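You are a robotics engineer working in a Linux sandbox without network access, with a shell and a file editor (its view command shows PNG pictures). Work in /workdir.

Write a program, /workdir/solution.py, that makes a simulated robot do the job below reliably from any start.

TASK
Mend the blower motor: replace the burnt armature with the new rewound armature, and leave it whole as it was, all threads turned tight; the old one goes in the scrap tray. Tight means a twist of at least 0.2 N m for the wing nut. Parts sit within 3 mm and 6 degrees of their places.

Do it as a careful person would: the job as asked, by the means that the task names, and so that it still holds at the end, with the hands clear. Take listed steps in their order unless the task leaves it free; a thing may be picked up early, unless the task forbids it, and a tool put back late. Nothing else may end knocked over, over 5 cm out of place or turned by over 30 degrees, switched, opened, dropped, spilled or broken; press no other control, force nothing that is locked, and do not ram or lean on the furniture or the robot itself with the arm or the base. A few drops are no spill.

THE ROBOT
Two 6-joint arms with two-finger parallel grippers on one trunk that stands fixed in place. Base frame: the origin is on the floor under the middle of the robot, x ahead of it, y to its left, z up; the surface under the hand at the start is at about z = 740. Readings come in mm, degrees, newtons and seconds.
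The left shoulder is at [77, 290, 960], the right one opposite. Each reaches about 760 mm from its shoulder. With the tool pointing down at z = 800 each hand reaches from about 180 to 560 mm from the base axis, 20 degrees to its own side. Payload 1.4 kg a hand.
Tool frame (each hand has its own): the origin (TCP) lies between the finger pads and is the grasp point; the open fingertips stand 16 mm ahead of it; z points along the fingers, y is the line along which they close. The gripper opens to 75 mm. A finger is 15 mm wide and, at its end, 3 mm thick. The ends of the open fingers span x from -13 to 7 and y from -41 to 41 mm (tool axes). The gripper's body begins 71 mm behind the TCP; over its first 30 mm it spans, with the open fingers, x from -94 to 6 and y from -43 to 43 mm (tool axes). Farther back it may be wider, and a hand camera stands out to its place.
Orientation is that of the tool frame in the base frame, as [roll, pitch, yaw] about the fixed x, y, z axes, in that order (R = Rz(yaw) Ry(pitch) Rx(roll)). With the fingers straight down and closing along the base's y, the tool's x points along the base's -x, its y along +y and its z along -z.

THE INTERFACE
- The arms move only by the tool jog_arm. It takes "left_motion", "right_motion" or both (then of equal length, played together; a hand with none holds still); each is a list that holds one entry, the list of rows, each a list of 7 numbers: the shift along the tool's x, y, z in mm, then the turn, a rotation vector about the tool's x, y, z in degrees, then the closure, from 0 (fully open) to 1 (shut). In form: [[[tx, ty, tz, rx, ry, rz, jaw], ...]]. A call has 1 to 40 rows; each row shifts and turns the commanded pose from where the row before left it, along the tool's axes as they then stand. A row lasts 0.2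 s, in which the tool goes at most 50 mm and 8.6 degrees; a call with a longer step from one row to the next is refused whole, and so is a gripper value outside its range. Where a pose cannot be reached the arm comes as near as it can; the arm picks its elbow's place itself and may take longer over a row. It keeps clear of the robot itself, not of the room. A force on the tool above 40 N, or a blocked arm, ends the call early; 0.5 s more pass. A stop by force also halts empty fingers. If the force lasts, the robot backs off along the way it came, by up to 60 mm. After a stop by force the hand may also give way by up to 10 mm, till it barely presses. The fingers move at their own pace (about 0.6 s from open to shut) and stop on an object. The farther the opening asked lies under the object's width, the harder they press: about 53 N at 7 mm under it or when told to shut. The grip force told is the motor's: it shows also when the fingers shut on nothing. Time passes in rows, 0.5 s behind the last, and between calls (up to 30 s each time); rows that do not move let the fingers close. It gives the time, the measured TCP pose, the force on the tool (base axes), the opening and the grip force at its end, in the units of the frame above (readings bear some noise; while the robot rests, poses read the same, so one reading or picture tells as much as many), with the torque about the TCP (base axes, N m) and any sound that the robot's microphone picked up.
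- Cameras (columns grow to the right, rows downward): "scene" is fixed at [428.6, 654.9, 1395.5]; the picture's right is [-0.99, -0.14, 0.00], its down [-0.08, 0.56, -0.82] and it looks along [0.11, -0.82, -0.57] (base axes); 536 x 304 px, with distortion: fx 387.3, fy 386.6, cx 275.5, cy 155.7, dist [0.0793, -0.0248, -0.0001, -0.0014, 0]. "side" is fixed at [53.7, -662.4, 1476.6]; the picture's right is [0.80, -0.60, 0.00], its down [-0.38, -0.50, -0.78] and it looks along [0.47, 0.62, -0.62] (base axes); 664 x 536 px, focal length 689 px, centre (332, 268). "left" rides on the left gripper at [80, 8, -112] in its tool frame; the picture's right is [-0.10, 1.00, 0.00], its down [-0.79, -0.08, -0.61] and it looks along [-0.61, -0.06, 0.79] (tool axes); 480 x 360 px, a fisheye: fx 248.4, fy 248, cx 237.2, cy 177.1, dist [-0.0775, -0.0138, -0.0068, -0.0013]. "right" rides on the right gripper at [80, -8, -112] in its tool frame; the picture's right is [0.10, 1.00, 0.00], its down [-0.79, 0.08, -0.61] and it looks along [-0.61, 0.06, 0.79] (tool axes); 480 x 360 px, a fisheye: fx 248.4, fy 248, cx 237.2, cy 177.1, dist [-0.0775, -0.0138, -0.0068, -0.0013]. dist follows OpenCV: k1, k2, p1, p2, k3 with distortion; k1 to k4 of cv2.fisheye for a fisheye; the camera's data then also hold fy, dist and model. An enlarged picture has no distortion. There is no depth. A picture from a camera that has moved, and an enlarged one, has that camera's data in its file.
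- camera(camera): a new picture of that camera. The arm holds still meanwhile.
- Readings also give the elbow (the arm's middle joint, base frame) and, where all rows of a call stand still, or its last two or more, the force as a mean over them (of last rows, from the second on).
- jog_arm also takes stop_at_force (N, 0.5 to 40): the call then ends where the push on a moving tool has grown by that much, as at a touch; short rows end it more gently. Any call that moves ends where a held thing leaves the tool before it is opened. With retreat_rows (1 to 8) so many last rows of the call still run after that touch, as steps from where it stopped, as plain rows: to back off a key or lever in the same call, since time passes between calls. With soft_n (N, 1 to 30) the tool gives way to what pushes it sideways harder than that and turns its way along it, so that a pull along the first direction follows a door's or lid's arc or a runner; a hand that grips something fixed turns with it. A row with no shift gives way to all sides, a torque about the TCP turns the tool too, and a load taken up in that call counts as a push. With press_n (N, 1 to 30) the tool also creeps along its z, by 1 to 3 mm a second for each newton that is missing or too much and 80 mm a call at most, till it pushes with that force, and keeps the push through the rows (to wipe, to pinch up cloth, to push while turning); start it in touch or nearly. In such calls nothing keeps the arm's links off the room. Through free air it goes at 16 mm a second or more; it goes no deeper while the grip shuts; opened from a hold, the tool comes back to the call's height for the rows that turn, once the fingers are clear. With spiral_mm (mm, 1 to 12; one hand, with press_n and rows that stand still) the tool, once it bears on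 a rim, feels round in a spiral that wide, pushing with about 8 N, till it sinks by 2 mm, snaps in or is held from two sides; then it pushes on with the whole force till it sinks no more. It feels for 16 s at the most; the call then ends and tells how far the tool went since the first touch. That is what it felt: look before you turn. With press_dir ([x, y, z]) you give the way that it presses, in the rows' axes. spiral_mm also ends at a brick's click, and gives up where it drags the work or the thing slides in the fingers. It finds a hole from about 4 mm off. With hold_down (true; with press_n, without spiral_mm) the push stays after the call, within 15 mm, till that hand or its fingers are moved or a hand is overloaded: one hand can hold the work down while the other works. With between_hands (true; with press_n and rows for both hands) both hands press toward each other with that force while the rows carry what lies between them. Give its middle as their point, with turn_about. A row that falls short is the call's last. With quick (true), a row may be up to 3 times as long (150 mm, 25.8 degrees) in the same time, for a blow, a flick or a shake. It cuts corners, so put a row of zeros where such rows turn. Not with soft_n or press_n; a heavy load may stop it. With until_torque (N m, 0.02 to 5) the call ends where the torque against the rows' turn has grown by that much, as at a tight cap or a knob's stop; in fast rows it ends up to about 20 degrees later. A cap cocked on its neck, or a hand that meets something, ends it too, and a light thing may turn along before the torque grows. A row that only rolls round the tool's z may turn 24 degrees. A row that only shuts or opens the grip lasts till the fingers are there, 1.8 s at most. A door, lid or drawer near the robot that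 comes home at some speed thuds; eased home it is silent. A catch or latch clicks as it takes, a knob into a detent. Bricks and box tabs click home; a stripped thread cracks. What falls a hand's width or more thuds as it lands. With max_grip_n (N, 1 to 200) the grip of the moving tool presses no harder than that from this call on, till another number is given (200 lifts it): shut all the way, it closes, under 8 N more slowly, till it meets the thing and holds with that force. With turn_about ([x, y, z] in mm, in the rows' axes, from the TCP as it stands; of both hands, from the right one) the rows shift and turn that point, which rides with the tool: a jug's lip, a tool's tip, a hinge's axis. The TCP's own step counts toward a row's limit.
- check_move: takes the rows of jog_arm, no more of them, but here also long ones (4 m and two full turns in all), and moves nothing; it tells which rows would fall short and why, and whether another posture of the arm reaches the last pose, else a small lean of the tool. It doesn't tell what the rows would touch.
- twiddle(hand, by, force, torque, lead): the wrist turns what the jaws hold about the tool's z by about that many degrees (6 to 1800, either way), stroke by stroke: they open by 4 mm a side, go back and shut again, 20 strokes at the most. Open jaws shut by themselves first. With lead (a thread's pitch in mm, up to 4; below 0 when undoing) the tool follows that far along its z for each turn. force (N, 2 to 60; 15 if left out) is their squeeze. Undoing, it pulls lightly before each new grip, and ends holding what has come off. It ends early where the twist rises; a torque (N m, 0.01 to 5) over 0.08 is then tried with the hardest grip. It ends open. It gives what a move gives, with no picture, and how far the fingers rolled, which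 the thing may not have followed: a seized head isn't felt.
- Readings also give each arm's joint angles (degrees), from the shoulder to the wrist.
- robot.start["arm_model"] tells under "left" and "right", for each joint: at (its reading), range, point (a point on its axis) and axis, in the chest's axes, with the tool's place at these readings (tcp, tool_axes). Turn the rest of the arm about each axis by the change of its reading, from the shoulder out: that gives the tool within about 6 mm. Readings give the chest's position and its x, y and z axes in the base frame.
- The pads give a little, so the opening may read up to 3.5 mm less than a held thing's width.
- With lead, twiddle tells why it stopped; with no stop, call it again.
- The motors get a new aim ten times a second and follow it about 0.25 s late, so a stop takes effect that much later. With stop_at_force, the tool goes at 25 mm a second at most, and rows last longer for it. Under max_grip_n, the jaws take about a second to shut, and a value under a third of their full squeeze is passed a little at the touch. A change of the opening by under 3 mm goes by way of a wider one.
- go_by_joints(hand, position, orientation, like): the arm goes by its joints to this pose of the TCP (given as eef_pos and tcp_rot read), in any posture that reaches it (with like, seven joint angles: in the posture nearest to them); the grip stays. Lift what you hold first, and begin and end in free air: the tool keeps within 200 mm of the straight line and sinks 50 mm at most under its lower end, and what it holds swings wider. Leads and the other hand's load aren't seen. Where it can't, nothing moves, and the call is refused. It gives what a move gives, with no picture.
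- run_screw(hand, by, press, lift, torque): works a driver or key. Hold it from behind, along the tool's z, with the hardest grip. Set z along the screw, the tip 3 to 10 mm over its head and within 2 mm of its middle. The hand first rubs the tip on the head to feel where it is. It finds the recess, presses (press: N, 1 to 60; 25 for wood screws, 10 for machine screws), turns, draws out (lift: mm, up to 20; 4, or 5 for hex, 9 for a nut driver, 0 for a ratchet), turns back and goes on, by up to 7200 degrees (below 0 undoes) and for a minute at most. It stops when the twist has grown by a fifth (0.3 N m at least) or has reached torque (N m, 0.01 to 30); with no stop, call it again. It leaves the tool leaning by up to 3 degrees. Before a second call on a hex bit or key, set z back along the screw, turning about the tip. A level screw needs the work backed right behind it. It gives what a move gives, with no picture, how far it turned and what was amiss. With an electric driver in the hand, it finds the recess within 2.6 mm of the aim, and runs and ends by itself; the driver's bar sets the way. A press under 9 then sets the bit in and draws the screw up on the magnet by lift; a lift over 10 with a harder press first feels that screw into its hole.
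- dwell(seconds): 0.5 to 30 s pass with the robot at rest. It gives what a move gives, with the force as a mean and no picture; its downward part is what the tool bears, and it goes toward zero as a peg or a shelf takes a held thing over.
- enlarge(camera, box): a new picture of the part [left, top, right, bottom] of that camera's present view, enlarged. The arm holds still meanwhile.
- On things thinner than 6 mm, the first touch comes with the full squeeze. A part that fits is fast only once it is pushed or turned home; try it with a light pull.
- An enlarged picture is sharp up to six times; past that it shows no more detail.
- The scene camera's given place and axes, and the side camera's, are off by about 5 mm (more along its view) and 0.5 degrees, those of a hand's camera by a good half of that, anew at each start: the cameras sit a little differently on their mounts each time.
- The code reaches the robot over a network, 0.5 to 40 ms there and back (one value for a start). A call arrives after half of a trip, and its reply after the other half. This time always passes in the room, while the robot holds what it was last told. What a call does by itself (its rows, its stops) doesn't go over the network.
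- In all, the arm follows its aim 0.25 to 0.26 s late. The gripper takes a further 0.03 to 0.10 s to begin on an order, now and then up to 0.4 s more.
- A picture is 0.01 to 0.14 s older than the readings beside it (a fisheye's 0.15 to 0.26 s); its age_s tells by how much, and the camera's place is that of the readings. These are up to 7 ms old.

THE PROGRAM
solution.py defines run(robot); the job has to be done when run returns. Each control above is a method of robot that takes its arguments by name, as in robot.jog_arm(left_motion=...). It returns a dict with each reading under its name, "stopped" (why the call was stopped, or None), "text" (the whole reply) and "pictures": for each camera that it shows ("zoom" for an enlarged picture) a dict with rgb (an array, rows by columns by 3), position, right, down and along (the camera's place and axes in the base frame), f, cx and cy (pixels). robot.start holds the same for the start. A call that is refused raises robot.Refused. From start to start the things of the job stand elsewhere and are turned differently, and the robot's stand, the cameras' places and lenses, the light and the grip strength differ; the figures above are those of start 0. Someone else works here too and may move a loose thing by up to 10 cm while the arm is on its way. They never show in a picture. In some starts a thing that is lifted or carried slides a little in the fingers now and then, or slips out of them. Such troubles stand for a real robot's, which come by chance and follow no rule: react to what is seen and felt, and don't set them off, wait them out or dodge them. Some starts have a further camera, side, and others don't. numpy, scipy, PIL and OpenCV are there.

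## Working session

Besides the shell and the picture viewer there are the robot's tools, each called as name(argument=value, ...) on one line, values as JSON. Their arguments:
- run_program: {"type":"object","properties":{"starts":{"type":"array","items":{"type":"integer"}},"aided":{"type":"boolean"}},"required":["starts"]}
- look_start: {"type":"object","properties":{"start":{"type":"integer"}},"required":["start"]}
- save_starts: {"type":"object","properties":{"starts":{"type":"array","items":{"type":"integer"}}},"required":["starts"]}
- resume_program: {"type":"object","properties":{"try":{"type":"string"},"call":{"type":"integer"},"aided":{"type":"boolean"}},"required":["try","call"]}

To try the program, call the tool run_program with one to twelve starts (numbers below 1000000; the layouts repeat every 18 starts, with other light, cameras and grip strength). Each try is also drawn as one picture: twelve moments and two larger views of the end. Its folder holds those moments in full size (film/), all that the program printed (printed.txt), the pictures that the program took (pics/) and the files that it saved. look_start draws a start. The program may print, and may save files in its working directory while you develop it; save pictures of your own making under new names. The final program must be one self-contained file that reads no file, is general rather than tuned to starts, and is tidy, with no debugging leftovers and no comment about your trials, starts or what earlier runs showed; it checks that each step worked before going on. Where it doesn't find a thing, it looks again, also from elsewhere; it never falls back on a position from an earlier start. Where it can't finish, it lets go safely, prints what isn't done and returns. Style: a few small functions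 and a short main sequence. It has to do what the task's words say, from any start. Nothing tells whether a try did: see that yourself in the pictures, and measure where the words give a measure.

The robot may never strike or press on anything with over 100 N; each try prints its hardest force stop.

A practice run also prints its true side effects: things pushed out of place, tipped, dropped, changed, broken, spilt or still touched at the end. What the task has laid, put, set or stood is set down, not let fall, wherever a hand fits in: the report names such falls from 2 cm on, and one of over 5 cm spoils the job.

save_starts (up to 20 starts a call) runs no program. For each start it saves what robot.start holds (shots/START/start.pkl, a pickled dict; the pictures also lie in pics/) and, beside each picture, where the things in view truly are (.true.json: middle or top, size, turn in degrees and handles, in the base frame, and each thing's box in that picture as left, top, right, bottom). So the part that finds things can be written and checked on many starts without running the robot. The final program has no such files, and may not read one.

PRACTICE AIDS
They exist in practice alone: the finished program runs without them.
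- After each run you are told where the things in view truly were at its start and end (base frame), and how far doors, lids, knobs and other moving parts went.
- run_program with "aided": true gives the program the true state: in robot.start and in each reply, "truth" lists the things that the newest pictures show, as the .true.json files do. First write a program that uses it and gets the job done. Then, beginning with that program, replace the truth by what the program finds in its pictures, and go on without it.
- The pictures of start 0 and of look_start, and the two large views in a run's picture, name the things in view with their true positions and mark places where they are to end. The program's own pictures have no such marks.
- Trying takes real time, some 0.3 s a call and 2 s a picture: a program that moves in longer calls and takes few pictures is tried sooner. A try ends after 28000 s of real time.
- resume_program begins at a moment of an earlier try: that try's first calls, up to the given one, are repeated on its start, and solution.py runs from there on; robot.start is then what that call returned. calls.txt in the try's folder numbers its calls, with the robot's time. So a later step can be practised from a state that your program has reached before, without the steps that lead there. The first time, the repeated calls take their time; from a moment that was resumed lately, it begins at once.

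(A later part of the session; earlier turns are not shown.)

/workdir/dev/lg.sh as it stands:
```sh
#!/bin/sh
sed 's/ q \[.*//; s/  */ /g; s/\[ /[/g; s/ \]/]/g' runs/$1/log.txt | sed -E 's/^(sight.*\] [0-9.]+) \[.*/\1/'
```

run_program(starts=[19,21,23,24,25,30,31,32,33,34,35,36])

```text
start 19: the program ran to its end; ended at 91 s after 48 calls; force stops 0; side effects: none; picture: runs/034_start19/film.png
truly, at the start (base frame, mm): rewound armature middle [447.0, 308.0, 796.0], turned -38.0 degrees; brush bridge middle [547.0, 220.0, 831.0], turned -90.0 degrees; wing nut middle [547.0, 266.0, 848.0], turned -90.0 degrees; wing nut middle [547.0, 174.0, 848.0], turned -90.0 degrees; burnt armature middle [547.0, 220.0, 806.0], turned -90.0 degrees; scrap top [565.0, -200.0, 744.0], turned -90.0 degrees; scrap tray middle [565.0, -200.0, 755.0], turned -90.0 degrees
truly, at the end (base frame, mm): rewound armature middle [545.0, 45.0, 804.0], turned -33.0 degrees; brush bridge middle [547.0, 220.0, 831.0], turned -90.0 degrees; wing nut middle [547.0, 266.0, 848.0], turned -90.0 degrees; wing nut middle [547.0, 174.0, 848.0], turned -90.0 degrees; burnt armature middle [547.0, 220.0, 806.0], turned -90.0 degrees; scrap top [565.0, -200.0, 744.0], turned -90.0 degrees; leaflet middle [769.0, 24.0, 873.0], turned -93.0 degrees; scrap tray middle [565.0, -200.0, 755.0], turned -90.0 degrees

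start 21: the program ran to its end; ended at 118 s after 68 calls; force stops 0; side effects: none; picture: runs/034_start21/film.png
truly, at the start (base frame, mm): rewound armature middle [549.0, 120.0, 796.0], turned 142.0 degrees; brush bridge middle [447.0, 170.0, 831.0], turned -90.0 degrees; wing nut middle [447.0, 216.0, 848.0], turned -90.0 degrees; wing nut middle [447.0, 124.0, 848.0], turned -90.0 degrees; burnt armature middle [447.0, 170.0, 806.0], turned -90.0 degrees; scrap top [465.0, -250.0, 744.0], turned -90.0 degrees; scrap tray middle [465.0, -250.0, 755.0], turned -90.0 degrees
truly, at the end (base frame, mm): rewound armature middle [445.0, -5.0, 804.0], turned 147.0 degrees; brush bridge middle [447.0, 170.0, 831.0], turned -90.0 degrees; wing nut middle [447.0, 216.0, 848.0], turned -90.0 degrees; wing nut middle [447.0, 124.0, 848.0], turned -90.0 degrees; burnt armature middle [447.0, 170.0, 806.0], turned -90.0 degrees; scrap top [465.0, -250.0, 744.0], turned -90.0 degrees; scrap tray middle [465.0, -250.0, 755.0], turned -90.0 degrees; leaflet middle [769.0, 49.0, 873.0], turned -85.0 degrees

start 23: the program ran to its end; ended at 157 s after 86 calls; force stops 0; side effects: none; picture: runs/034_start23/film.png
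truly, at the start (base frame, mm): rewound armature middle [528.0, 308.0, 796.0], turned -10.0 degrees; brush bridge middle [497.0, 170.0, 831.0], turned -90.0 degrees; wing nut middle [497.0, 216.0, 848.0], turned -90.0 degrees; wing nut middle [497.0, 124.0, 848.0], turned -90.0 degrees; burnt armature middle [497.0, 170.0, 806.0], turned -90.0 degrees; scrap top [515.0, -250.0, 744.0], turned -90.0 degrees; scrap tray middle [515.0, -250.0, 755.0], turned -90.0 degrees
truly, at the end (base frame, mm): rewound armature middle [495.0, -5.0, 804.0], turned -7.0 degrees; brush bridge middle [497.0, 170.0, 831.0], turned -90.0 degrees; wing nut middle [497.0, 216.0, 848.0], turned -90.0 degrees; wing nut middle [497.0, 124.0, 848.0], turned -90.0 degrees; burnt armature middle [497.0, 170.0, 806.0], turned -90.0 degrees; scrap top [515.0, -250.0, 744.0], turned -90.0 degrees; scrap tray middle [515.0, -250.0, 755.0], turned -90.0 degrees; leaflet middle [721.0, 201.0, 873.0], turned -104.0 degrees
Trouble: the rest is not where it was.
Trouble: the rest is not where it was.

start 24: the program ran to its end; ended at 104 s after 60 calls; force stops 0; side effects: none; picture: runs/034_start24/film.png
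truly, at the start (base frame, mm): rewound armature middle [515.0, 36.0, 796.0], turned -153.0 degrees; brush bridge middle [497.0, 170.0, 831.0], turned -90.0 degrees; wing nut middle [497.0, 216.0, 848.0], turned -90.0 degrees; wing nut middle [497.0, 124.0, 848.0], turned -90.0 degrees; burnt armature middle [497.0, 170.0, 806.0], turned -90.0 degrees; scrap top [515.0, -250.0, 744.0], turned -90.0 degrees; scrap tray middle [515.0, -250.0, 755.0], turned -90.0 degrees
truly, at the end (base frame, mm): rewound armature middle [495.0, -5.0, 804.0], turned -151.0 degrees; brush bridge middle [497.0, 170.0, 831.0], turned -90.0 degrees; wing nut middle [497.0, 216.0, 848.0], turned -90.0 degrees; wing nut middle [497.0, 124.0, 848.0], turned -90.0 degrees; burnt armature middle [497.0, 170.0, 806.0], turned -90.0 degrees; scrap top [515.0, -250.0, 744.0], turned -90.0 degrees; scrap tray middle [515.0, -250.0, 755.0], turned -90.0 degrees; leaflet middle [764.0, 31.0, 873.0], turned -109.0 degrees

start 25: the program ran to its end; ended at 95 s after 53 calls; force stops 0; side effects: none; picture: runs/034_start25/film.png
truly, at the start (base frame, mm): rewound armature middle [552.0, -124.0, 796.0], turned 157.0 degrees; brush bridge middle [497.0, 120.0, 831.0], turned -90.0 degrees; wing nut middle [497.0, 166.0, 848.0], turned -90.0 degrees; wing nut middle [497.0, 74.0, 848.0], turned -90.0 degrees; burnt armature middle [497.0, 120.0, 806.0], turned -90.0 degrees; scrap top [515.0, -300.0, 744.0], turned -90.0 degrees; scrap tray middle [515.0, -300.0, 755.0], turned -90.0 degrees
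truly, at the end (base frame, mm): rewound armature middle [495.0, -55.0, 804.0], turned 162.0 degrees; brush bridge middle [497.0, 120.0, 831.0], turned -90.0 degrees; wing nut middle [497.0, 166.0, 848.0], turned -90.0 degrees; wing nut middle [497.0, 74.0, 848.0], turned -90.0 degrees; burnt armature middle [497.0, 120.0, 806.0], turned -90.0 degrees; scrap top [515.0, -300.0, 744.0], turned -90.0 degrees; scrap tray middle [515.0, -300.0, 755.0], turned -90.0 degrees; leaflet middle [702.0, 169.0, 873.0], turned -90.0 degrees

start 30: the program ran to its end; ended at 82 s after 47 calls; force stops 0; side effects: none; picture: runs/034_start30/film.png
truly, at the start (base frame, mm): rewound armature middle [602.0, 147.0, 796.0], turned 112.0 degrees; brush bridge middle [497.0, 220.0, 831.0], turned -90.0 degrees; wing nut middle [497.0, 266.0, 848.0], turned -90.0 degrees; wing nut middle [497.0, 174.0, 848.0], turned -90.0 degrees; burnt armature middle [497.0, 220.0, 806.0], turned -90.0 degrees; scrap top [515.0, -200.0, 744.0], turned -90.0 degrees; scrap tray middle [515.0, -200.0, 755.0], turned -90.0 degrees
truly, at the end (base frame, mm): rewound armature middle [494.0, -45.0, 804.0], turned 120.0 degrees; brush bridge middle [497.0, 220.0, 831.0], turned -90.0 degrees; wing nut middle [497.0, 266.0, 848.0], turned -90.0 degrees; wing nut middle [497.0, 174.0, 848.0], turned -90.0 degrees; burnt armature middle [497.0, 220.0, 806.0], turned -90.0 degrees; scrap top [515.0, -200.0, 744.0], turned -90.0 degrees; scrap tray middle [515.0, -200.0, 755.0], turned -90.0 degrees; leaflet middle [835.0, 124.0, 873.0], turned -105.0 degrees

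start 31: the program ran to its end; ended at 296 s after 186 calls; force stops 0; side effects: none; picture: runs/034_start31/film.png
truly, at the start (base frame, mm): rewound armature middle [484.0, 92.0, 796.0], turned -54.0 degrees; brush bridge middle [497.0, 220.0, 831.0], turned -90.0 degrees; wing nut middle [497.0, 266.0, 848.0], turned -90.0 degrees; wing nut middle [497.0, 174.0, 848.0], turned -90.0 degrees; burnt armature middle [497.0, 220.0, 806.0], turned -90.0 degrees; scrap top [515.0, -200.0, 744.0], turned -90.0 degrees; scrap tray middle [515.0, -200.0, 755.0], turned -90.0 degrees
truly, at the end (base frame, mm): rewound armature middle [494.0, 45.0, 804.0], turned -55.0 degrees; brush bridge middle [497.0, 220.0, 831.0], turned -90.0 degrees; wing nut middle [497.0, 266.0, 848.0], turned -90.0 degrees; wing nut middle [497.0, 174.0, 848.0], turned -90.0 degrees; burnt armature middle [497.0, 220.0, 806.0], turned -90.0 degrees; scrap top [515.0, -200.0, 744.0], turned -90.0 degrees; leaflet middle [749.0, 57.0, 873.0], turned -73.0 degrees; scrap tray middle [515.0, -200.0, 755.0], turned -90.0 degrees
Trouble: the new armature does not go home.
Trouble: the new armature does not go home.
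Trouble: the new armature does not go home.

start 32: the program ran to its end; ended at 104 s after 62 calls; force stops 0; side effects: none; picture: runs/034_start32/film.png
truly, at the start (base frame, mm): rewound armature middle [389.0, 115.0, 796.0], turned 137.0 degrees; brush bridge middle [497.0, 120.0, 831.0], turned -90.0 degrees; wing nut middle [497.0, 166.0, 848.0], turned -90.0 degrees; wing nut middle [497.0, 74.0, 848.0], turned -90.0 degrees; burnt armature middle [497.0, 120.0, 806.0], turned -90.0 degrees; scrap top [515.0, -300.0, 744.0], turned -90.0 degrees; scrap tray middle [515.0, -300.0, 755.0], turned -90.0 degrees
truly, at the end (base frame, mm): rewound armature middle [494.0, -145.0, 804.0], turned 124.0 degrees; brush bridge middle [497.0, 120.0, 831.0], turned -90.0 degrees; wing nut middle [497.0, 166.0, 848.0], turned -90.0 degrees; wing nut middle [497.0, 74.0, 848.0], turned -90.0 degrees; burnt armature middle [497.0, 120.0, 806.0], turned -90.0 degrees; scrap top [515.0, -300.0, 744.0], turned -90.0 degrees; scrap tray middle [515.0, -300.0, 755.0], turned -90.0 degrees; leaflet middle [794.0, 49.0, 873.0], turned -81.0 degrees

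start 33: the program ran to its end; ended at 116 s after 66 calls; force stops 0; side effects: none; picture: runs/034_start33/film.png
truly, at the start (base frame, mm): rewound armature middle [269.0, 179.0, 796.0], turned 8.0 degrees; brush bridge middle [447.0, 170.0, 831.0], turned -90.0 degrees; wing nut middle [447.0, 216.0, 848.0], turned -90.0 degrees; wing nut middle [447.0, 124.0, 848.0], turned -90.0 degrees; burnt armature middle [447.0, 170.0, 806.0], turned -90.0 degrees; scrap top [465.0, -250.0, 744.0], turned -90.0 degrees; scrap tray middle [465.0, -250.0, 755.0], turned -90.0 degrees
truly, at the end (base frame, mm): rewound armature middle [445.0, -5.0, 804.0], turned 15.0 degrees; brush bridge middle [447.0, 170.0, 831.0], turned -90.0 degrees; wing nut middle [447.0, 216.0, 848.0], turned -90.0 degrees; wing nut middle [447.0, 124.0, 848.0], turned -90.0 degrees; burnt armature middle [447.0, 170.0, 806.0], turned -90.0 degrees; scrap top [465.0, -250.0, 744.0], turned -90.0 degrees; scrap tray middle [465.0, -250.0, 755.0], turned -90.0 degrees; leaflet middle [786.0, 158.0, 873.0], turned -98.0 degrees

start 34: the program ran to its end; ended at 152 s after 89 calls; force stops 0; side effects: none; picture: runs/034_start34/film.png
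truly, at the start (base frame, mm): rewound armature middle [349.0, 164.0, 796.0], turned -117.0 degrees; brush bridge middle [447.0, 270.0, 831.0], turned -90.0 degrees; wing nut middle [447.0, 316.0, 848.0], turned -90.0 degrees; wing nut middle [447.0, 224.0, 848.0], turned -90.0 degrees; burnt armature middle [447.0, 270.0, 806.0], turned -90.0 degrees; scrap top [465.0, -150.0, 744.0], turned -90.0 degrees; scrap tray middle [465.0, -150.0, 755.0], turned -90.0 degrees; leaflet middle [640.0, 191.0, 873.0], turned -95.0 degrees
truly, at the end (base frame, mm): rewound armature middle [445.0, 95.0, 804.0], turned -119.0 degrees; brush bridge middle [447.0, 270.0, 831.0], turned -90.0 degrees; wing nut middle [447.0, 316.0, 848.0], turned -90.0 degrees; wing nut middle [447.0, 224.0, 848.0], turned -90.0 degrees; burnt armature middle [447.0, 270.0, 806.0], turned -90.0 degrees; scrap top [465.0, -150.0, 744.0], turned -90.0 degrees; leaflet middle [640.0, 191.0, 873.0], turned -95.0 degrees; scrap tray middle [465.0, -150.0, 755.0], turned -90.0 degrees
Trouble: the new armature is not where it was.
Trouble: the new armature is not where it was.
Trouble: the new armature is not where it was.

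start 35: the program ran to its end; ended at 100 s after 58 calls; force stops 0; side effects: none; picture: runs/034_start35/film.png
truly, at the start (base frame, mm): rewound armature middle [605.0, 134.0, 796.0], turned 111.0 degrees; brush bridge middle [497.0, 170.0, 831.0], turned -90.0 degrees; wing nut middle [497.0, 216.0, 848.0], turned -90.0 degrees; wing nut middle [497.0, 124.0, 848.0], turned -90.0 degrees; burnt armature middle [497.0, 170.0, 806.0], turned -90.0 degrees; scrap top [515.0, -250.0, 744.0], turned -90.0 degrees; scrap tray middle [515.0, -250.0, 755.0], turned -90.0 degrees
truly, at the end (base frame, mm): rewound armature middle [495.0, -5.0, 804.0], turned 115.0 degrees; brush bridge middle [497.0, 170.0, 831.0], turned -90.0 degrees; wing nut middle [497.0, 216.0, 848.0], turned -90.0 degrees; wing nut middle [497.0, 124.0, 848.0], turned -90.0 degrees; burnt armature middle [497.0, 170.0, 806.0], turned -90.0 degrees; scrap top [515.0, -250.0, 744.0], turned -90.0 degrees; scrap tray middle [515.0, -250.0, 755.0], turned -90.0 degrees; leaflet middle [810.0, 111.0, 873.0], turned -89.0 degrees

start 36: the program ran to its end; ended at 153 s after 89 calls; force stops 0; side effects: none; picture: runs/034_start36/film.png
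truly, at the start (base frame, mm): rewound armature middle [634.0, 114.0, 796.0], turned 174.0 degrees; brush bridge middle [497.0, 70.0, 831.0], turned -90.0 degrees; wing nut middle [497.0, 116.0, 848.0], turned -90.0 degrees; wing nut middle [497.0, 24.0, 848.0], turned -90.0 degrees; burnt armature middle [497.0, 70.0, 806.0], turned -90.0 degrees; scrap top [515.0, -350.0, 744.0], turned -90.0 degrees
truly, at the end (base frame, mm): rewound armature middle [495.0, -105.0, 804.0], turned 158.0 degrees; brush bridge middle [497.0, 70.0, 831.0], turned -90.0 degrees; wing nut middle [497.0, 116.0, 848.0], turned -90.0 degrees; wing nut middle [497.0, 24.0, 848.0], turned -90.0 degrees; burnt armature middle [497.0, 70.0, 806.0], turned -90.0 degrees; scrap top [515.0, -350.0, 744.0], turned -90.0 degrees; scrap tray middle [515.0, -350.0, 755.0], turned -90.0 degrees; leaflet middle [850.0, 53.0, 873.0], turned -95.0 degrees
Trouble: the rest is not where it was.
Trouble: the rest is not where it was.
```

```bash
cd /workdir; for s in 23 36; do echo "== $s"; sh dev/lg.sh 034_start$s | grep -B8 TROUBLE | grep -v "^refine\|lower" | cut -c1-120; done; echo == 34;  sh dev/lg.sh 034_start34 | grep -B3 TROUBLE | cut -c1-120; echo == 31; sh dev/lg.sh 034_start31 | grep "down at\|TROUB" | cut -c1-150 | head -12
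```

```text
== 23
#45 87s lifted at [536.59 313.79 859.19] [-3.16 0.18 -4.99 -0.15 0.82 0.11] F [0.6, -0.4, -5.3] M [0.0, 0.03, 0.01] o 7.
travel left [502.11 -3.28 883.74] level 981 spare 2.0 [14.85 19.8]
sight rest [12.03 -4.86 13.1 -1.43 -2.1 0.39] 0.73
 aim [-16.63 7.85 16.31 1.34 1.7 0.14]
sight rest [-1.7 -0.18 -1.01 0.05 0.11 -0.06] 0.09
TROUBLE 54 the rest is not where it was
--
hunches rest [[508, -48]] [0.21]
 turns [0.71 0.71 0.72 0.25 0.11 0.28 0.34 0.3 0.22 0.27 0.7 0.7] in view True 40
sight rest [2.88 0.19 1.03 -0.02 0.06 -0.48] 0.69
sight rest [0.04 -0.18 0.66 0.08 0.12 0.02] 0.7
found rest [508.07 -53.2 749.2] [0. -0. 1.] 1.0
travel left [501.83 -8.49 884.27] level 981 spare 2.0 [40. 19.8]
sight rest [-4.07 3.12 -14.51 1.45 0.56 -0.35] 0.43
TROUBLE 65 the rest is not where it was
== 36
sight new armature [-1.24 0.56 -0.72 -0.25 -0.01 0.25] 0.75
#40 74s at grip at [651.95 117.71 843.2] [0.81 -0.31 0.39 0. -0.07 -0.02] F [-1.8, 0.5, -0.4] M [0.01, 0.03, -0.01] o 36
#41 75s shut at [652.13 116.91 843.81] [0.99 -1.12 0.99 -0.04 -0.11 -0.03] F [-4.0, 2.0, -0.5] M [-0.03, -0.03, 0.01] o 
#42 78s lifted at [649.71 117.44 854.91] [-2.43 0.53 -8.9 0.39 0.81 0.11] F [1.0, -0.6, -3.5] M [0.01, 0.08, -0.02] o 7.
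travel left [508.97 -102.32 883.39] level 980 spare 2.0 [9.66 19.8]
sight rest [13.15 -8.52 4.49 -1.62 -1.9 1.29] 0.49
TROUBLE 48 the rest is not where it was
--
hunches rest [[512, -136]] [0.23]
 turns [0.88 0.87 0.87 0.29 0.27 0.37 0.38 0.28 0.28 0.29 0.88 0.87] in view True 40
sight rest [0.39 0.12 -0.03 -0.05 0.18 0.06] 0.87
sight rest [0.08 -0.06 0.19 0. 0.06 0.02] 0.83
found rest [513.31 -148.4 749.08] [0. 0. 1.] -180.0
travel left [508.71 -102.21 883.07] level 980 spare 2.0 [40. 19.8]
sight rest [15.85 1.31 5.26 -0.16 -1.86 2.24] 0.33
TROUBLE 59 the rest is not where it was
== 34
travel left [340.45 163. 890.12] level 891 spare 2.0 [25. 6.99]
sight new armature [8.07 2.16 -5.35 -0.45 0.35 0.55] 0.55
sight new armature [-1.07 0.61 0.43 0.06 0.09 -0.09] 0.54
TROUBLE 24 the new armature is not where it was
--
travel left [366.46 175.52 890.08] level 891 spare 2.0 [25. 6.99]
sight new armature [-0.39 1.17 0.28 -0.01 0.07 0.23] 0.58
sight new armature [-0.58 -0.35 -0.13 -0.24 0.14 -0.11] 0.55
TROUBLE 39 the new armature is not where it was
--
travel left [363.73 175.97 889.98] level 891 spare 2.0 [25. 6.99]
sight new armature [-0.19 -0.4 0.58 0.5 0.39 -1.15] 0.57
sight new armature [-0.82 0.39 0.21 -0.06 0.17 -0.26] 0.52
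TROUBLE 54 the new armature is not where it was
== 31
#37 65s down at [493.05 37.97 858.86] [0.42 -1.44 6.84 -0.29 -0.36 -0.15] F [2.3, -1.4, 4.1] M [0.03, 0.2, -0.02] o 7.5 57.0
#43 74s down at [493.94 39.14 859.43] [1.16 -0.36 7.38 -0.23 -0.36 -0.06] F [2.6, -2.7, 3.9] M [0.1, 0.19, 0.02] o 7.5 57.4
#52 87s down at [492.31 40.01 859.3] [-0.5 0.16 7.13 -0.19 -0.14 -0.11] F [2.0, -1.8, 3.9] M [0.02, 0.14, 0.0] o 7.5 56.9
#58 97s down at [492.86 40.82 859.63] [-0.86 0.57 7.65 -0.25 -0.34 0.03] F [2.1, -1.7, 3.7] M [0.04, 0.16, 0.01] o 7.5 56.8
#65 108s down at [493.21 39.95 859.08] [-1.01 -0.3 7.15 -0.12 -0.34 -0.09] F [2.9, -1.5, 4.1] M [0.04, 0.16, -0.03] o 7.5 56.9
TROUBLE 65 the new armature does not go home
#84 137s down at [494.87 34.44 859.1] [0.63 -2.36 6.98 -0.53 -0.44 -0.19] F [1.1, -2.1, 3.8] M [0.03, 0.16, 0.0] o 7.5 56.8
#87 142s down at [495.84 35.43 858.95] [1.52 -1.28 6.86 -0.51 -0.46 -0.11] F [2.0, -2.4, 3.1] M [0.01, 0.15, 0.07] o 7.5 56.1
#97 157s down at [495.48 36.64 859.34] [1.06 -0.62 7.27 -0.29 -0.54 -0.1] F [1.2, -1.1, 3.2] M [0.01, 0.12, 0.0] o 7.5 57.2
#100 162s down at [494.93 36.78 859.42] [0.55 -0.33 7.33 -0.55 -0.62 -0.01] F [2.3, -1.3, 3.6] M [0.04, 0.17, -0.01] o 7.5 57.8
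#105 170s down at [494.91 36.52 859.5] [0.63 -0.64 7.28 -0.32 -0.36 -0.11] F [2.9, -1.1, 3.3] M [0.0, 0.12, 0.02] o 7.5 56.9
TROUBLE 105 the new armature does not go home
```

```bash
cd /workdir; ls; ls dev runs | head -100; wc -l src/*.py; cat build.sh
```

```text
__pycache__
build.sh
dev
my
pics
runs
shots
solution.py
src
src_v1
src_v2
start0
dev:
an3.py
base.py
blob.py
blob.sh
bundle.py
col.py
dbg.py
dry.py
ed.py
err1.py
err2.py
err3.py
err4.py
err5.py
fing0.py
fing1.py
fric.py
geo0.py
geo1.py
geo2.py
geo3.py
h1.py
kin.py
lg.sh
off.py
sheet.py
stiff.py
stiff2.py
stiff3.py
sv.py
t1.py
t2.py
vis0.py
x1.py
x10.py
x11.py
x12.py
x13.py
x14.py
x15.py
x16.py
x17.py
x2.py
x3.py
x4.py
x5.py
x6.py
x7.py
x8.py
x9.py

runs:
002_start0
003_start0
004_start0
006_start0
007_start0
008_start1
008_start13
008_start2
008_start3
009_start0
010_start0
011_start0
012_start0
012_start1
012_start2
012_start3
013_start0
014_start0
014_start3
015_start0
015_start3
016_start0
016_start3
017_start3
018_start0
018_start3
019_start0
019_start1
019_start10
019_start11
019_start2
019_start3
019_start4
019_start5
019_start6
019_start7
019_start8
019_start9
020_start0
020_start1
020_start3
020_start8
021_start0
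021_start1
021_start3
021_start8
022_start0
   66 src/a_frames.py
  147 src/b_shapes.py
  102 src/c_vision.py
  175 src/d_arm.py
  125 src/e_bench.py
  151 src/f_search.py
  149 src/g_handle.py
  153 src/h_nuts.py
  117 src/i_job.py
 1185 total
#!/bin/sh
cat src/[a-z]_*.py dev/dbg.py "$@" > solution.py && python3 -m py_compile solution.py
```

```bash
cd /workdir; cat src/a_frames.py src/b_shapes.py src/c_vision.py
```

```text
from collections import namedtuple
from functools import cache, cached_property

import cv2
import numpy as np
from scipy.ndimage import gaussian_filter, maximum_filter, minimum_filter1d
from scipy.spatial import ConvexHull
from scipy.spatial.transform import Rotation

inv, norm = np.linalg.inv, np.linalg.norm
TABLE = 740.0


class Trouble(Exception):
    """A step did not work."""


# ---------------------------------------------------------------- poses (mm, degrees; all take stacks)

def frame(shift=(0, 0, 0), turn=(0, 0, 0)):
    """The pose with this position and rotation vector."""
    shift, turn = np.broadcast_arrays(np.array(shift, float), np.array(turn, float))
    T = np.zeros(shift.shape[:-1] + (4, 4))
    rotation = Rotation.from_rotvec(np.radians(turn).reshape(-1, 3))
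    T[..., :3, :3] = rotation.as_matrix().reshape(shift.shape + (3,))
    T[..., :3, 3], T[..., 3, 3] = shift, 1
    return T


def from_axes(axes):
    return frame(turn=Rotation.from_matrix(np.transpose(axes)).as_rotvec(degrees=True))


def spin(angle):
    return frame(turn=np.multiply.outer(angle, (0, 0, 1)))


def up(height):
    return frame(np.multiply.outer(height, (0, 0, 1)))


def apply(T, points):
    return points @ T[..., :3, :3].swapaxes(-1, -2) + T[..., None, :3, 3]


def gap(A, B):
    """The shift and turn, in base axes, that lead from pose A to pose B."""
    shift = B[..., :3, 3] - A[..., :3, 3]
    R = (B[..., :3, :3] @ A[..., :3, :3].swapaxes(-1, -2)).reshape(-1, 3, 3)
    return np.concatenate([shift, np.degrees(Rotation.from_matrix(R).as_rotvec()).reshape(shift.shape)], -1)


def moved(T, step):
    """Pose T after a shift and a turn about its own origin, both in base axes."""
    out = frame(turn=step[..., 3:]) @ T
    out[..., :3, 3] = T[..., :3, 3] + step[..., :3]
    return out


def heading(T):
    return np.degrees(np.arctan2(T[..., 1, 0], T[..., 0, 0]))


def pointing(point, yaw, lean):
    """A tool pose with the fingers down, their tips swung towards the direction yaw by lean."""
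    return frame(point) @ spin(yaw) @ frame(turn=np.multiply.outer(180 - np.asarray(lean), (0, 1, 0)))


# ---------------------------------------------------------------- solids

def rod(radius, low, high, x=0, y=0, top=None, sides=32):
    angle = (np.arange(sides) + .5) * 2 * np.pi / sides
    return np.vstack([np.c_[x + r * np.cos(angle), y + r * np.sin(angle), np.full(sides, z)]
                      for r, z in ((radius, low), (top or radius, high))])


def block(xs, ys, zs):
    return np.array([(x, y, z) for x in xs for y in ys for z in zs], float)


class Shape:
    """A solid of convex pieces, each given as (stuff, corners). Stuff "vague" hides things but shows no edges."""

    def __init__(self, *pieces):
        self.stuff = np.array([stuff for stuff, _ in pieces])
        self.corners = np.vstack([corners for _, corners in pieces])
        self.middle = (self.corners.min(0) + self.corners.max(0)) / 2
        self.planes, self.bounds, self.faces, edges = [], [], [], []
        for i, (stuff, corners) in enumerate(pieces):
            hull = ConvexHull(corners)
            self.faces.extend(corners[hull.simplices])
            self.planes.append(np.unique(hull.equations.round(5), axis=0))
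            self.bounds.append((corners.min(0), corners.max(0)))
            normals = hull.equations[:, :3]
            for (face, j), other in np.ndenumerate(hull.neighbors):
                if other > face and normals[face] @ normals[other] < .9999:
                    edges.append([*corners[np.delete(hull.simplices[face], j)], normals[face], normals[other], [i] * 3])
        self.starts, self.ends, self.left, self.right, piece = np.array(edges).swapaxes(0, 1)
        self.piece = piece[:, 0].astype(int)

    @cached_property
    def surface(self):
        """Points all over the faces."""
        mix = np.array([(i, j, 16 - i - j) for i in range(17) for j in range(17 - i)]) / 16
        points = (mix @ np.array(self.faces)).reshape(-1, 3)
        cells = points // (norm(np.ptp(points, axis=0)) / 16)
        return np.vstack([self.corners[::1 + len(self.corners) // 130], points[np.unique(cells, axis=0, return_index=True)[1]]])

    def hides(self, eye, points, swell=None):
        """Which points lie behind this solid, seen from eye."""
        hidden = np.zeros(len(points), bool)
        for i, planes in enumerate(self.planes):
            rate = (points - eye) @ planes[:, :3].T
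            meet = ((-.15 if swell is None else swell[:, i, None]) - planes @ np.r_[eye, 1]) / (rate + 1e-12)
            hidden |= np.where(rate < 0, meet, 0).max(1) < np.minimum(np.where(rate > 0, meet, 1).min(1), 1)
        return hidden

    def outline(self, eye, spacing):
        """Points along the edges that eye sees, and the edges' directions there."""
        left, right = (((eye - self.starts) * n).sum(1) > 0 for n in (self.left, self.right))
        sharp = (self.left * self.right).sum(1) < .8
        edge = np.flatnonzero(((left != right) | left & sharp) & (self.stuff[self.piece] != "vague"))
        lengths = np.cumsum(norm(self.ends[edge] - self.starts[edge], axis=1))
        along = np.arange(spacing / 2, lengths[-1], spacing)
        k = np.searchsorted(lengths, along)
        ways = self.ends[edge[k]] - self.starts[edge[k]]
        ways /= norm(ways, axis=1)[:, None]
        points, own = self.ends[edge[k]] - (lengths[k] - along)[:, None] * ways, self.piece[edge[k], None]
        seamless = (own != np.arange(len(self.stuff))) & (self.stuff[own] == self.stuff)
        seen = ~self.hides(eye, points, np.where(seamless, .1, -.15))
        return points[seen], ways[seen]

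    def distance(self, points):
        """How far the points lie outside, up to FAR."""
        out = np.full(points.shape[:-1], FAR)
        close = (abs(points - self.middle) < np.ptp(self.corners, axis=0) / 2 + FAR).all(-1)
        points, least = points[close], out[close]
        for planes, (low, high) in zip(self.planes, self.bounds):
            near = ((points > low - FAR) & (points < high + FAR)).all(-1)
            least[near] = np.minimum(least[near], (points[near] @ planes[:, :3].T + planes[:, 3]).max(1))
        out[close] = least
        return out


FAR = 40.0
SIDES = (-1, 1)
STUD_Y, BRIDGE_Z, NUT_Z, STUD_TOP, BEARING_Z = 46, 91, 99, 107.5, 10
STATOR = Shape(
    ("blue", block((-49.5, 49.5), (-74.5, 74.5), (0, 7))), ("label", block((-47.9, -34), (-35, 35), (6, 7.3))),
    ("olive", rod(30.7, 7, 56.5, sides=48)), ("dark", rod(28.4, 55, 56.8, sides=48)),
    *[("steel", rod(6.5, 7, BRIDGE_Z, y=STUD_Y * s)) for s in SIDES],
    *[("steel", rod(3, BRIDGE_Z, STUD_TOP, y=STUD_Y * s)) for s in SIDES],
    *[("olive", block((-9, 9), (27 * s, 54 * s), (51.7, 56.2))) for s in SIDES],
    *[("steel", rod(4.45, 7, 9.7, 38.3 * s, 63 * t, sides=6)) for s in SIDES for t in SIDES])
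BRIDGE = Shape(
    ("grey", block((-10.6, 10.6), (-46, 46), (0, 8))), ("grey", rod(15.1, 0, 8)), ("brass", rod(10.9, 8, 15.5)),
    *[("grey", rod(11.4, 0, 8, y=STUD_Y * s)) for s in SIDES],
    *[("dark", block((-6.6, 6.6), (17 * s, 34 * s), (-16, 0))) for s in SIDES])
WING = [(3.2, 1), (11.7, 5.1), (15.6, 10.5), (15.6, 16.7), (11, 17.5), (3.2, 4.2)]
NUT = Shape(("brass", rod(7.1, 0, 8.5)),
            *[("brass", np.array([(r * s, y, z) for r, z in WING for y in (-1.64, 1.64)])) for s in SIDES])
ARMATURE = Shape(
    ("steel", rod(4, 0, 111.3)), ("core", rod(22.3, 18, 49.3, sides=48)), ("copper", rod(13.6, 55, 75.8)),
    ("white", rod(7.2, 75.8, 79.4)), ("vague", rod(21.5, 49.3, 61, top=17)), ("vague", rod(14, 10, 18, top=20)))
REST = Shape(("wood", block((-30, 30), (-75, 75), (0, 8))),
             *[("disc", rod(24.5, 8, 18, y=45 * s, sides=48)) for s in SIDES],
             *[("hole", rod(6, 17, 18.2, y=45 * s)) for s in SIDES])
TRAY = Shape(("red", block((-54, 54), (-79, 79), (0, 4))),
             *[("red", block((52 * s, 55 * s), (-80, 80), (0, 30))) for s in SIDES],
             *[("red", block((-55, 55), (77 * s, 80 * s), (0, 30))) for s in SIDES])
PALM = Shape(("vague", block((-94, 8), (-55, 55), (-120, -56))))
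WRIST = Shape(("vague", rod(60, -270, -120, x=-45, sides=8)), ("vague", block((0, 105), (-28, 28), (-138, -102))))


@cache
def fingers(opening):
    levels = [(16, -.3, 2.75), (-9.4, .67, 7.34), (-60, 4.1, 28.7)]
    return Shape(*[("rubber", np.array([
        (x, s * (opening / 2 + y), z) for z, inner, outer in pair
        for x, y in ((6.5, inner), (6.5, outer), (.9 * z - 20.2, inner), (.9 * z - 20.2, inner + 2))]))
        for s in SIDES for pair in (levels[:2], levels[1:])],
        *[("vague", np.vstack([block((-96, -60), (s * opening / 2, s * (opening / 2 + 28)), (-75, -50)),
                               block((-32, -28), (s * (opening / 2 + 1), s * (opening / 2 + 4)), (-12,))])) for s in SIDES])


NOWHERE = up(-1e4)


class Thing:
    """A solid and where it is believed to be: by itself, or riding on a base (another thing or an arm)."""

    def __init__(self, name, shape, place=NOWHERE, base=None):
        self.name, self.shape, self.place, self.base = name, shape, place, base
        self.seat = place if base else None

    @property
    def lost(self):
        return self.pose[2, 3] < 0

    @property
    def pose(self):
        return self.base.pose @ self.place if self.base else self.place

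    def put(self, pose, base=None):
        self.place, self.base = inv(base.pose) @ pose if base else pose, base

    @property
    def middle(self):
        return apply(self.pose, self.shape.middle[None])[0]

    @property
    def corners(self):
        return apply(self.pose, self.shape.corners)


# ---------------------------------------------------------------- fitting solids to the edges in a picture

class Picture:
    """An enlarged (so undistorted) picture, taken from the camera pose eye."""

    def __init__(self, data, eye):
        self.rgb, self.eye = np.asarray(data["rgb"]), eye
        self.focal, self.centre = data["f"], np.array([data["cx"], data["cy"]]) - .5
        self.size = np.array(self.rgb.shape[1::-1])
        self.smooth = cv2.GaussianBlur(np.sqrt(self.rgb.astype(np.float32) + 8), (0, 0), .8)

    def project(self, points):
        p = (points - self.eye[:3, 3]) @ self.eye[:3, :3]
        return p[..., :2] / np.maximum(p[..., 2:], 1e-3) * self.focal + self.centre

    def shows(self, points, others):
        pixels = self.project(points)
        seen = ((pixels > 3) & (pixels < self.size - 4)).all(1)
        for other in others:
            back = inv(other.pose)
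            seen[seen] = ~other.shape.hides((back @ self.eye)[:3, 3], apply(back, points[seen]))
        return seen

    def outline(self, shape, pose, others, spacing=4):
        """Edge points of a solid that should show, their pixels and the edges' normals there."""
        eye = (inv(pose) @ self.eye)[:3, 3]
        points, ways = shape.outline(eye, spacing * norm(eye - shape.middle) / self.focal)
        points, ways = apply(pose, points), ways @ pose[:3, :3].T
        seen = self.shows(points, others)
        pixels = self.project(points[seen])
        normals = (self.project(points[seen] + .1 * ways[seen]) - pixels) @ [[0, 1], [-1, 0]]
        return points[seen], pixels, normals / (norm(normals, axis=1)[:, None] + 1e-12)

    def edge_near(self, pixels, normals, reach):
        """How far along each normal the likeliest edge lies, and how clear it is (0 to 1)."""
        steps = np.arange(-reach - 2, reach + 3)
        line = pixels[:, None] + steps[:, None] * normals[:, None]
        beside = (normals @ [[0, 1], [-1, 0]])[:, None]
        colour = sum(cv2.remap(self.smooth, (line + k * beside).astype(np.float32), None, cv2.INTER_LINEAR,
                               borderMode=cv2.BORDER_REPLICATE) for k in (-1.5, 0, 1.5)) / 3
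        slope = norm(colour[:, 2:] - colour[:, :-2], axis=2)
        peak = (slope[:, 1:-1] >= slope[:, 2:]) & (slope[:, 1:-1] > slope[:, :-2])
        best = (np.sqrt(slope[:, 1:-1]) * np.exp(-(steps[2:-2] / reach) ** 2) * peak).argmax(1)
        a, b, c = (slope[np.arange(len(best)), best + k] for k in range(3))
        offset = best - reach + np.clip(.5 * (a - c) / (a - 2 * b + c - 1e-9), -1, 1)
        return offset, np.clip((b - .25) / .6, 0, 1) * peak.any(1)

    @cached_property
    def edge_distances(self):
        """For each of twelve directions, the distance of every pixel to an edge that runs so."""
        gx, gy = cv2.Sobel(self.smooth, -1, 1, 0), cv2.Sobel(self.smooth, -1, 0, 1)
        xx, xy, yy = (gx * gx).sum(2), (gx * gy).sum(2), (gy * gy).sum(2)
        angle, strength = np.arctan2(2 * xy, xx - yy) / 2, 125 * np.sqrt(xx + yy)
        edges = cv2.Canny(*((strength * f(angle)).astype(np.int16) for f in (np.cos, np.sin)), 200, 400, L2gradient=True)
        return np.array([cv2.distanceTransform(np.uint8((edges == 0) | (np.cos(2 * angle - k * np.pi / 6) < .86)),
                                               cv2.DIST_L2, 3) for k in range(12)])


def spread(*sigmas, axes=np.eye(4)):
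    """The covariance of a shift and a turn with these spreads along the axes of a pose."""
    R = np.kron(np.eye(2), axes[:3, :3])
    return R @ np.diag(np.square(sigmas)) @ R.T


def about(pivot, step):
    """The motion that turns about the point pivot, then shifts."""
    return frame(pivot + step[..., :3], step[..., 3:]) @ frame(-pivot)


def search(picture, shape, pose, others, cov, pivot):
    """The step, drawn from cov, that lays the outline best on the picture's edges."""
    rng = np.random.default_rng(0)
    points, _, normals = (a[::1 + len(a) // 200] for a in picture.outline(shape, pose, others, 5))
    way = np.round(np.arctan2(normals[:, 1], normals[:, 0]) * 12 / np.pi).astype(int) % 12
    root = np.linalg.cholesky(cov).T
    draws = rng.normal(size=(2400, 6))
    for level, blur in enumerate((12, 9, 6, 4, 3, 2.5, 2)):
        pixels = np.clip(picture.project(apply(about(pivot, draws @ root), points)).round(), 0, picture.size - 1).astype(int)
        near = 1 / (1 + (picture.edge_distances[way, pixels[..., 1], pixels[..., 0]] / blur) ** 2)
        best = draws[np.argsort(.001 * (draws ** 2).sum(1) * len(points) - near.sum(1))[:30]]
        draws = np.vstack([best, np.repeat(best, 30, 0) + rng.normal(size=(900, 6)) * .35 * .7 ** level])
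    return best[0] @ root


def fit(picture, shape, pose, others, cov, pivot):
    """The step about pivot that brings a solid onto its edges; the share of edges met; the step's information."""
    step = search(picture, shape, pose, others, cov, pivot)
    for reach in (8, 8, 6, 4, 4, 3, 3):
        points, pixels, normals = picture.outline(shape, about(pivot, step) @ pose, others)
        if len(points) < 30:
            return step, 0, None
        offset, clear = picture.edge_near(pixels, normals, reach)
        nudged = picture.project(apply(about(pivot + step[:3], np.eye(6) * .01), points))
        J = ((nudged - pixels) * normals).sum(2).T / .01
        change = np.zeros(6)
        for _ in range(6):
            weighed = J.T * clear / (1 + ((offset - J @ change) * 5 / reach) ** 2) / 3
            change = np.linalg.solve(weighed @ J + inv(cov), weighed @ offset - inv(cov) @ step)
        step = gap(np.eye(4), moved(frame(step[:3], step[3:]), change))
    return step, np.mean(clear * (abs(offset - J @ change) < 1.5)), weighed @ J
```

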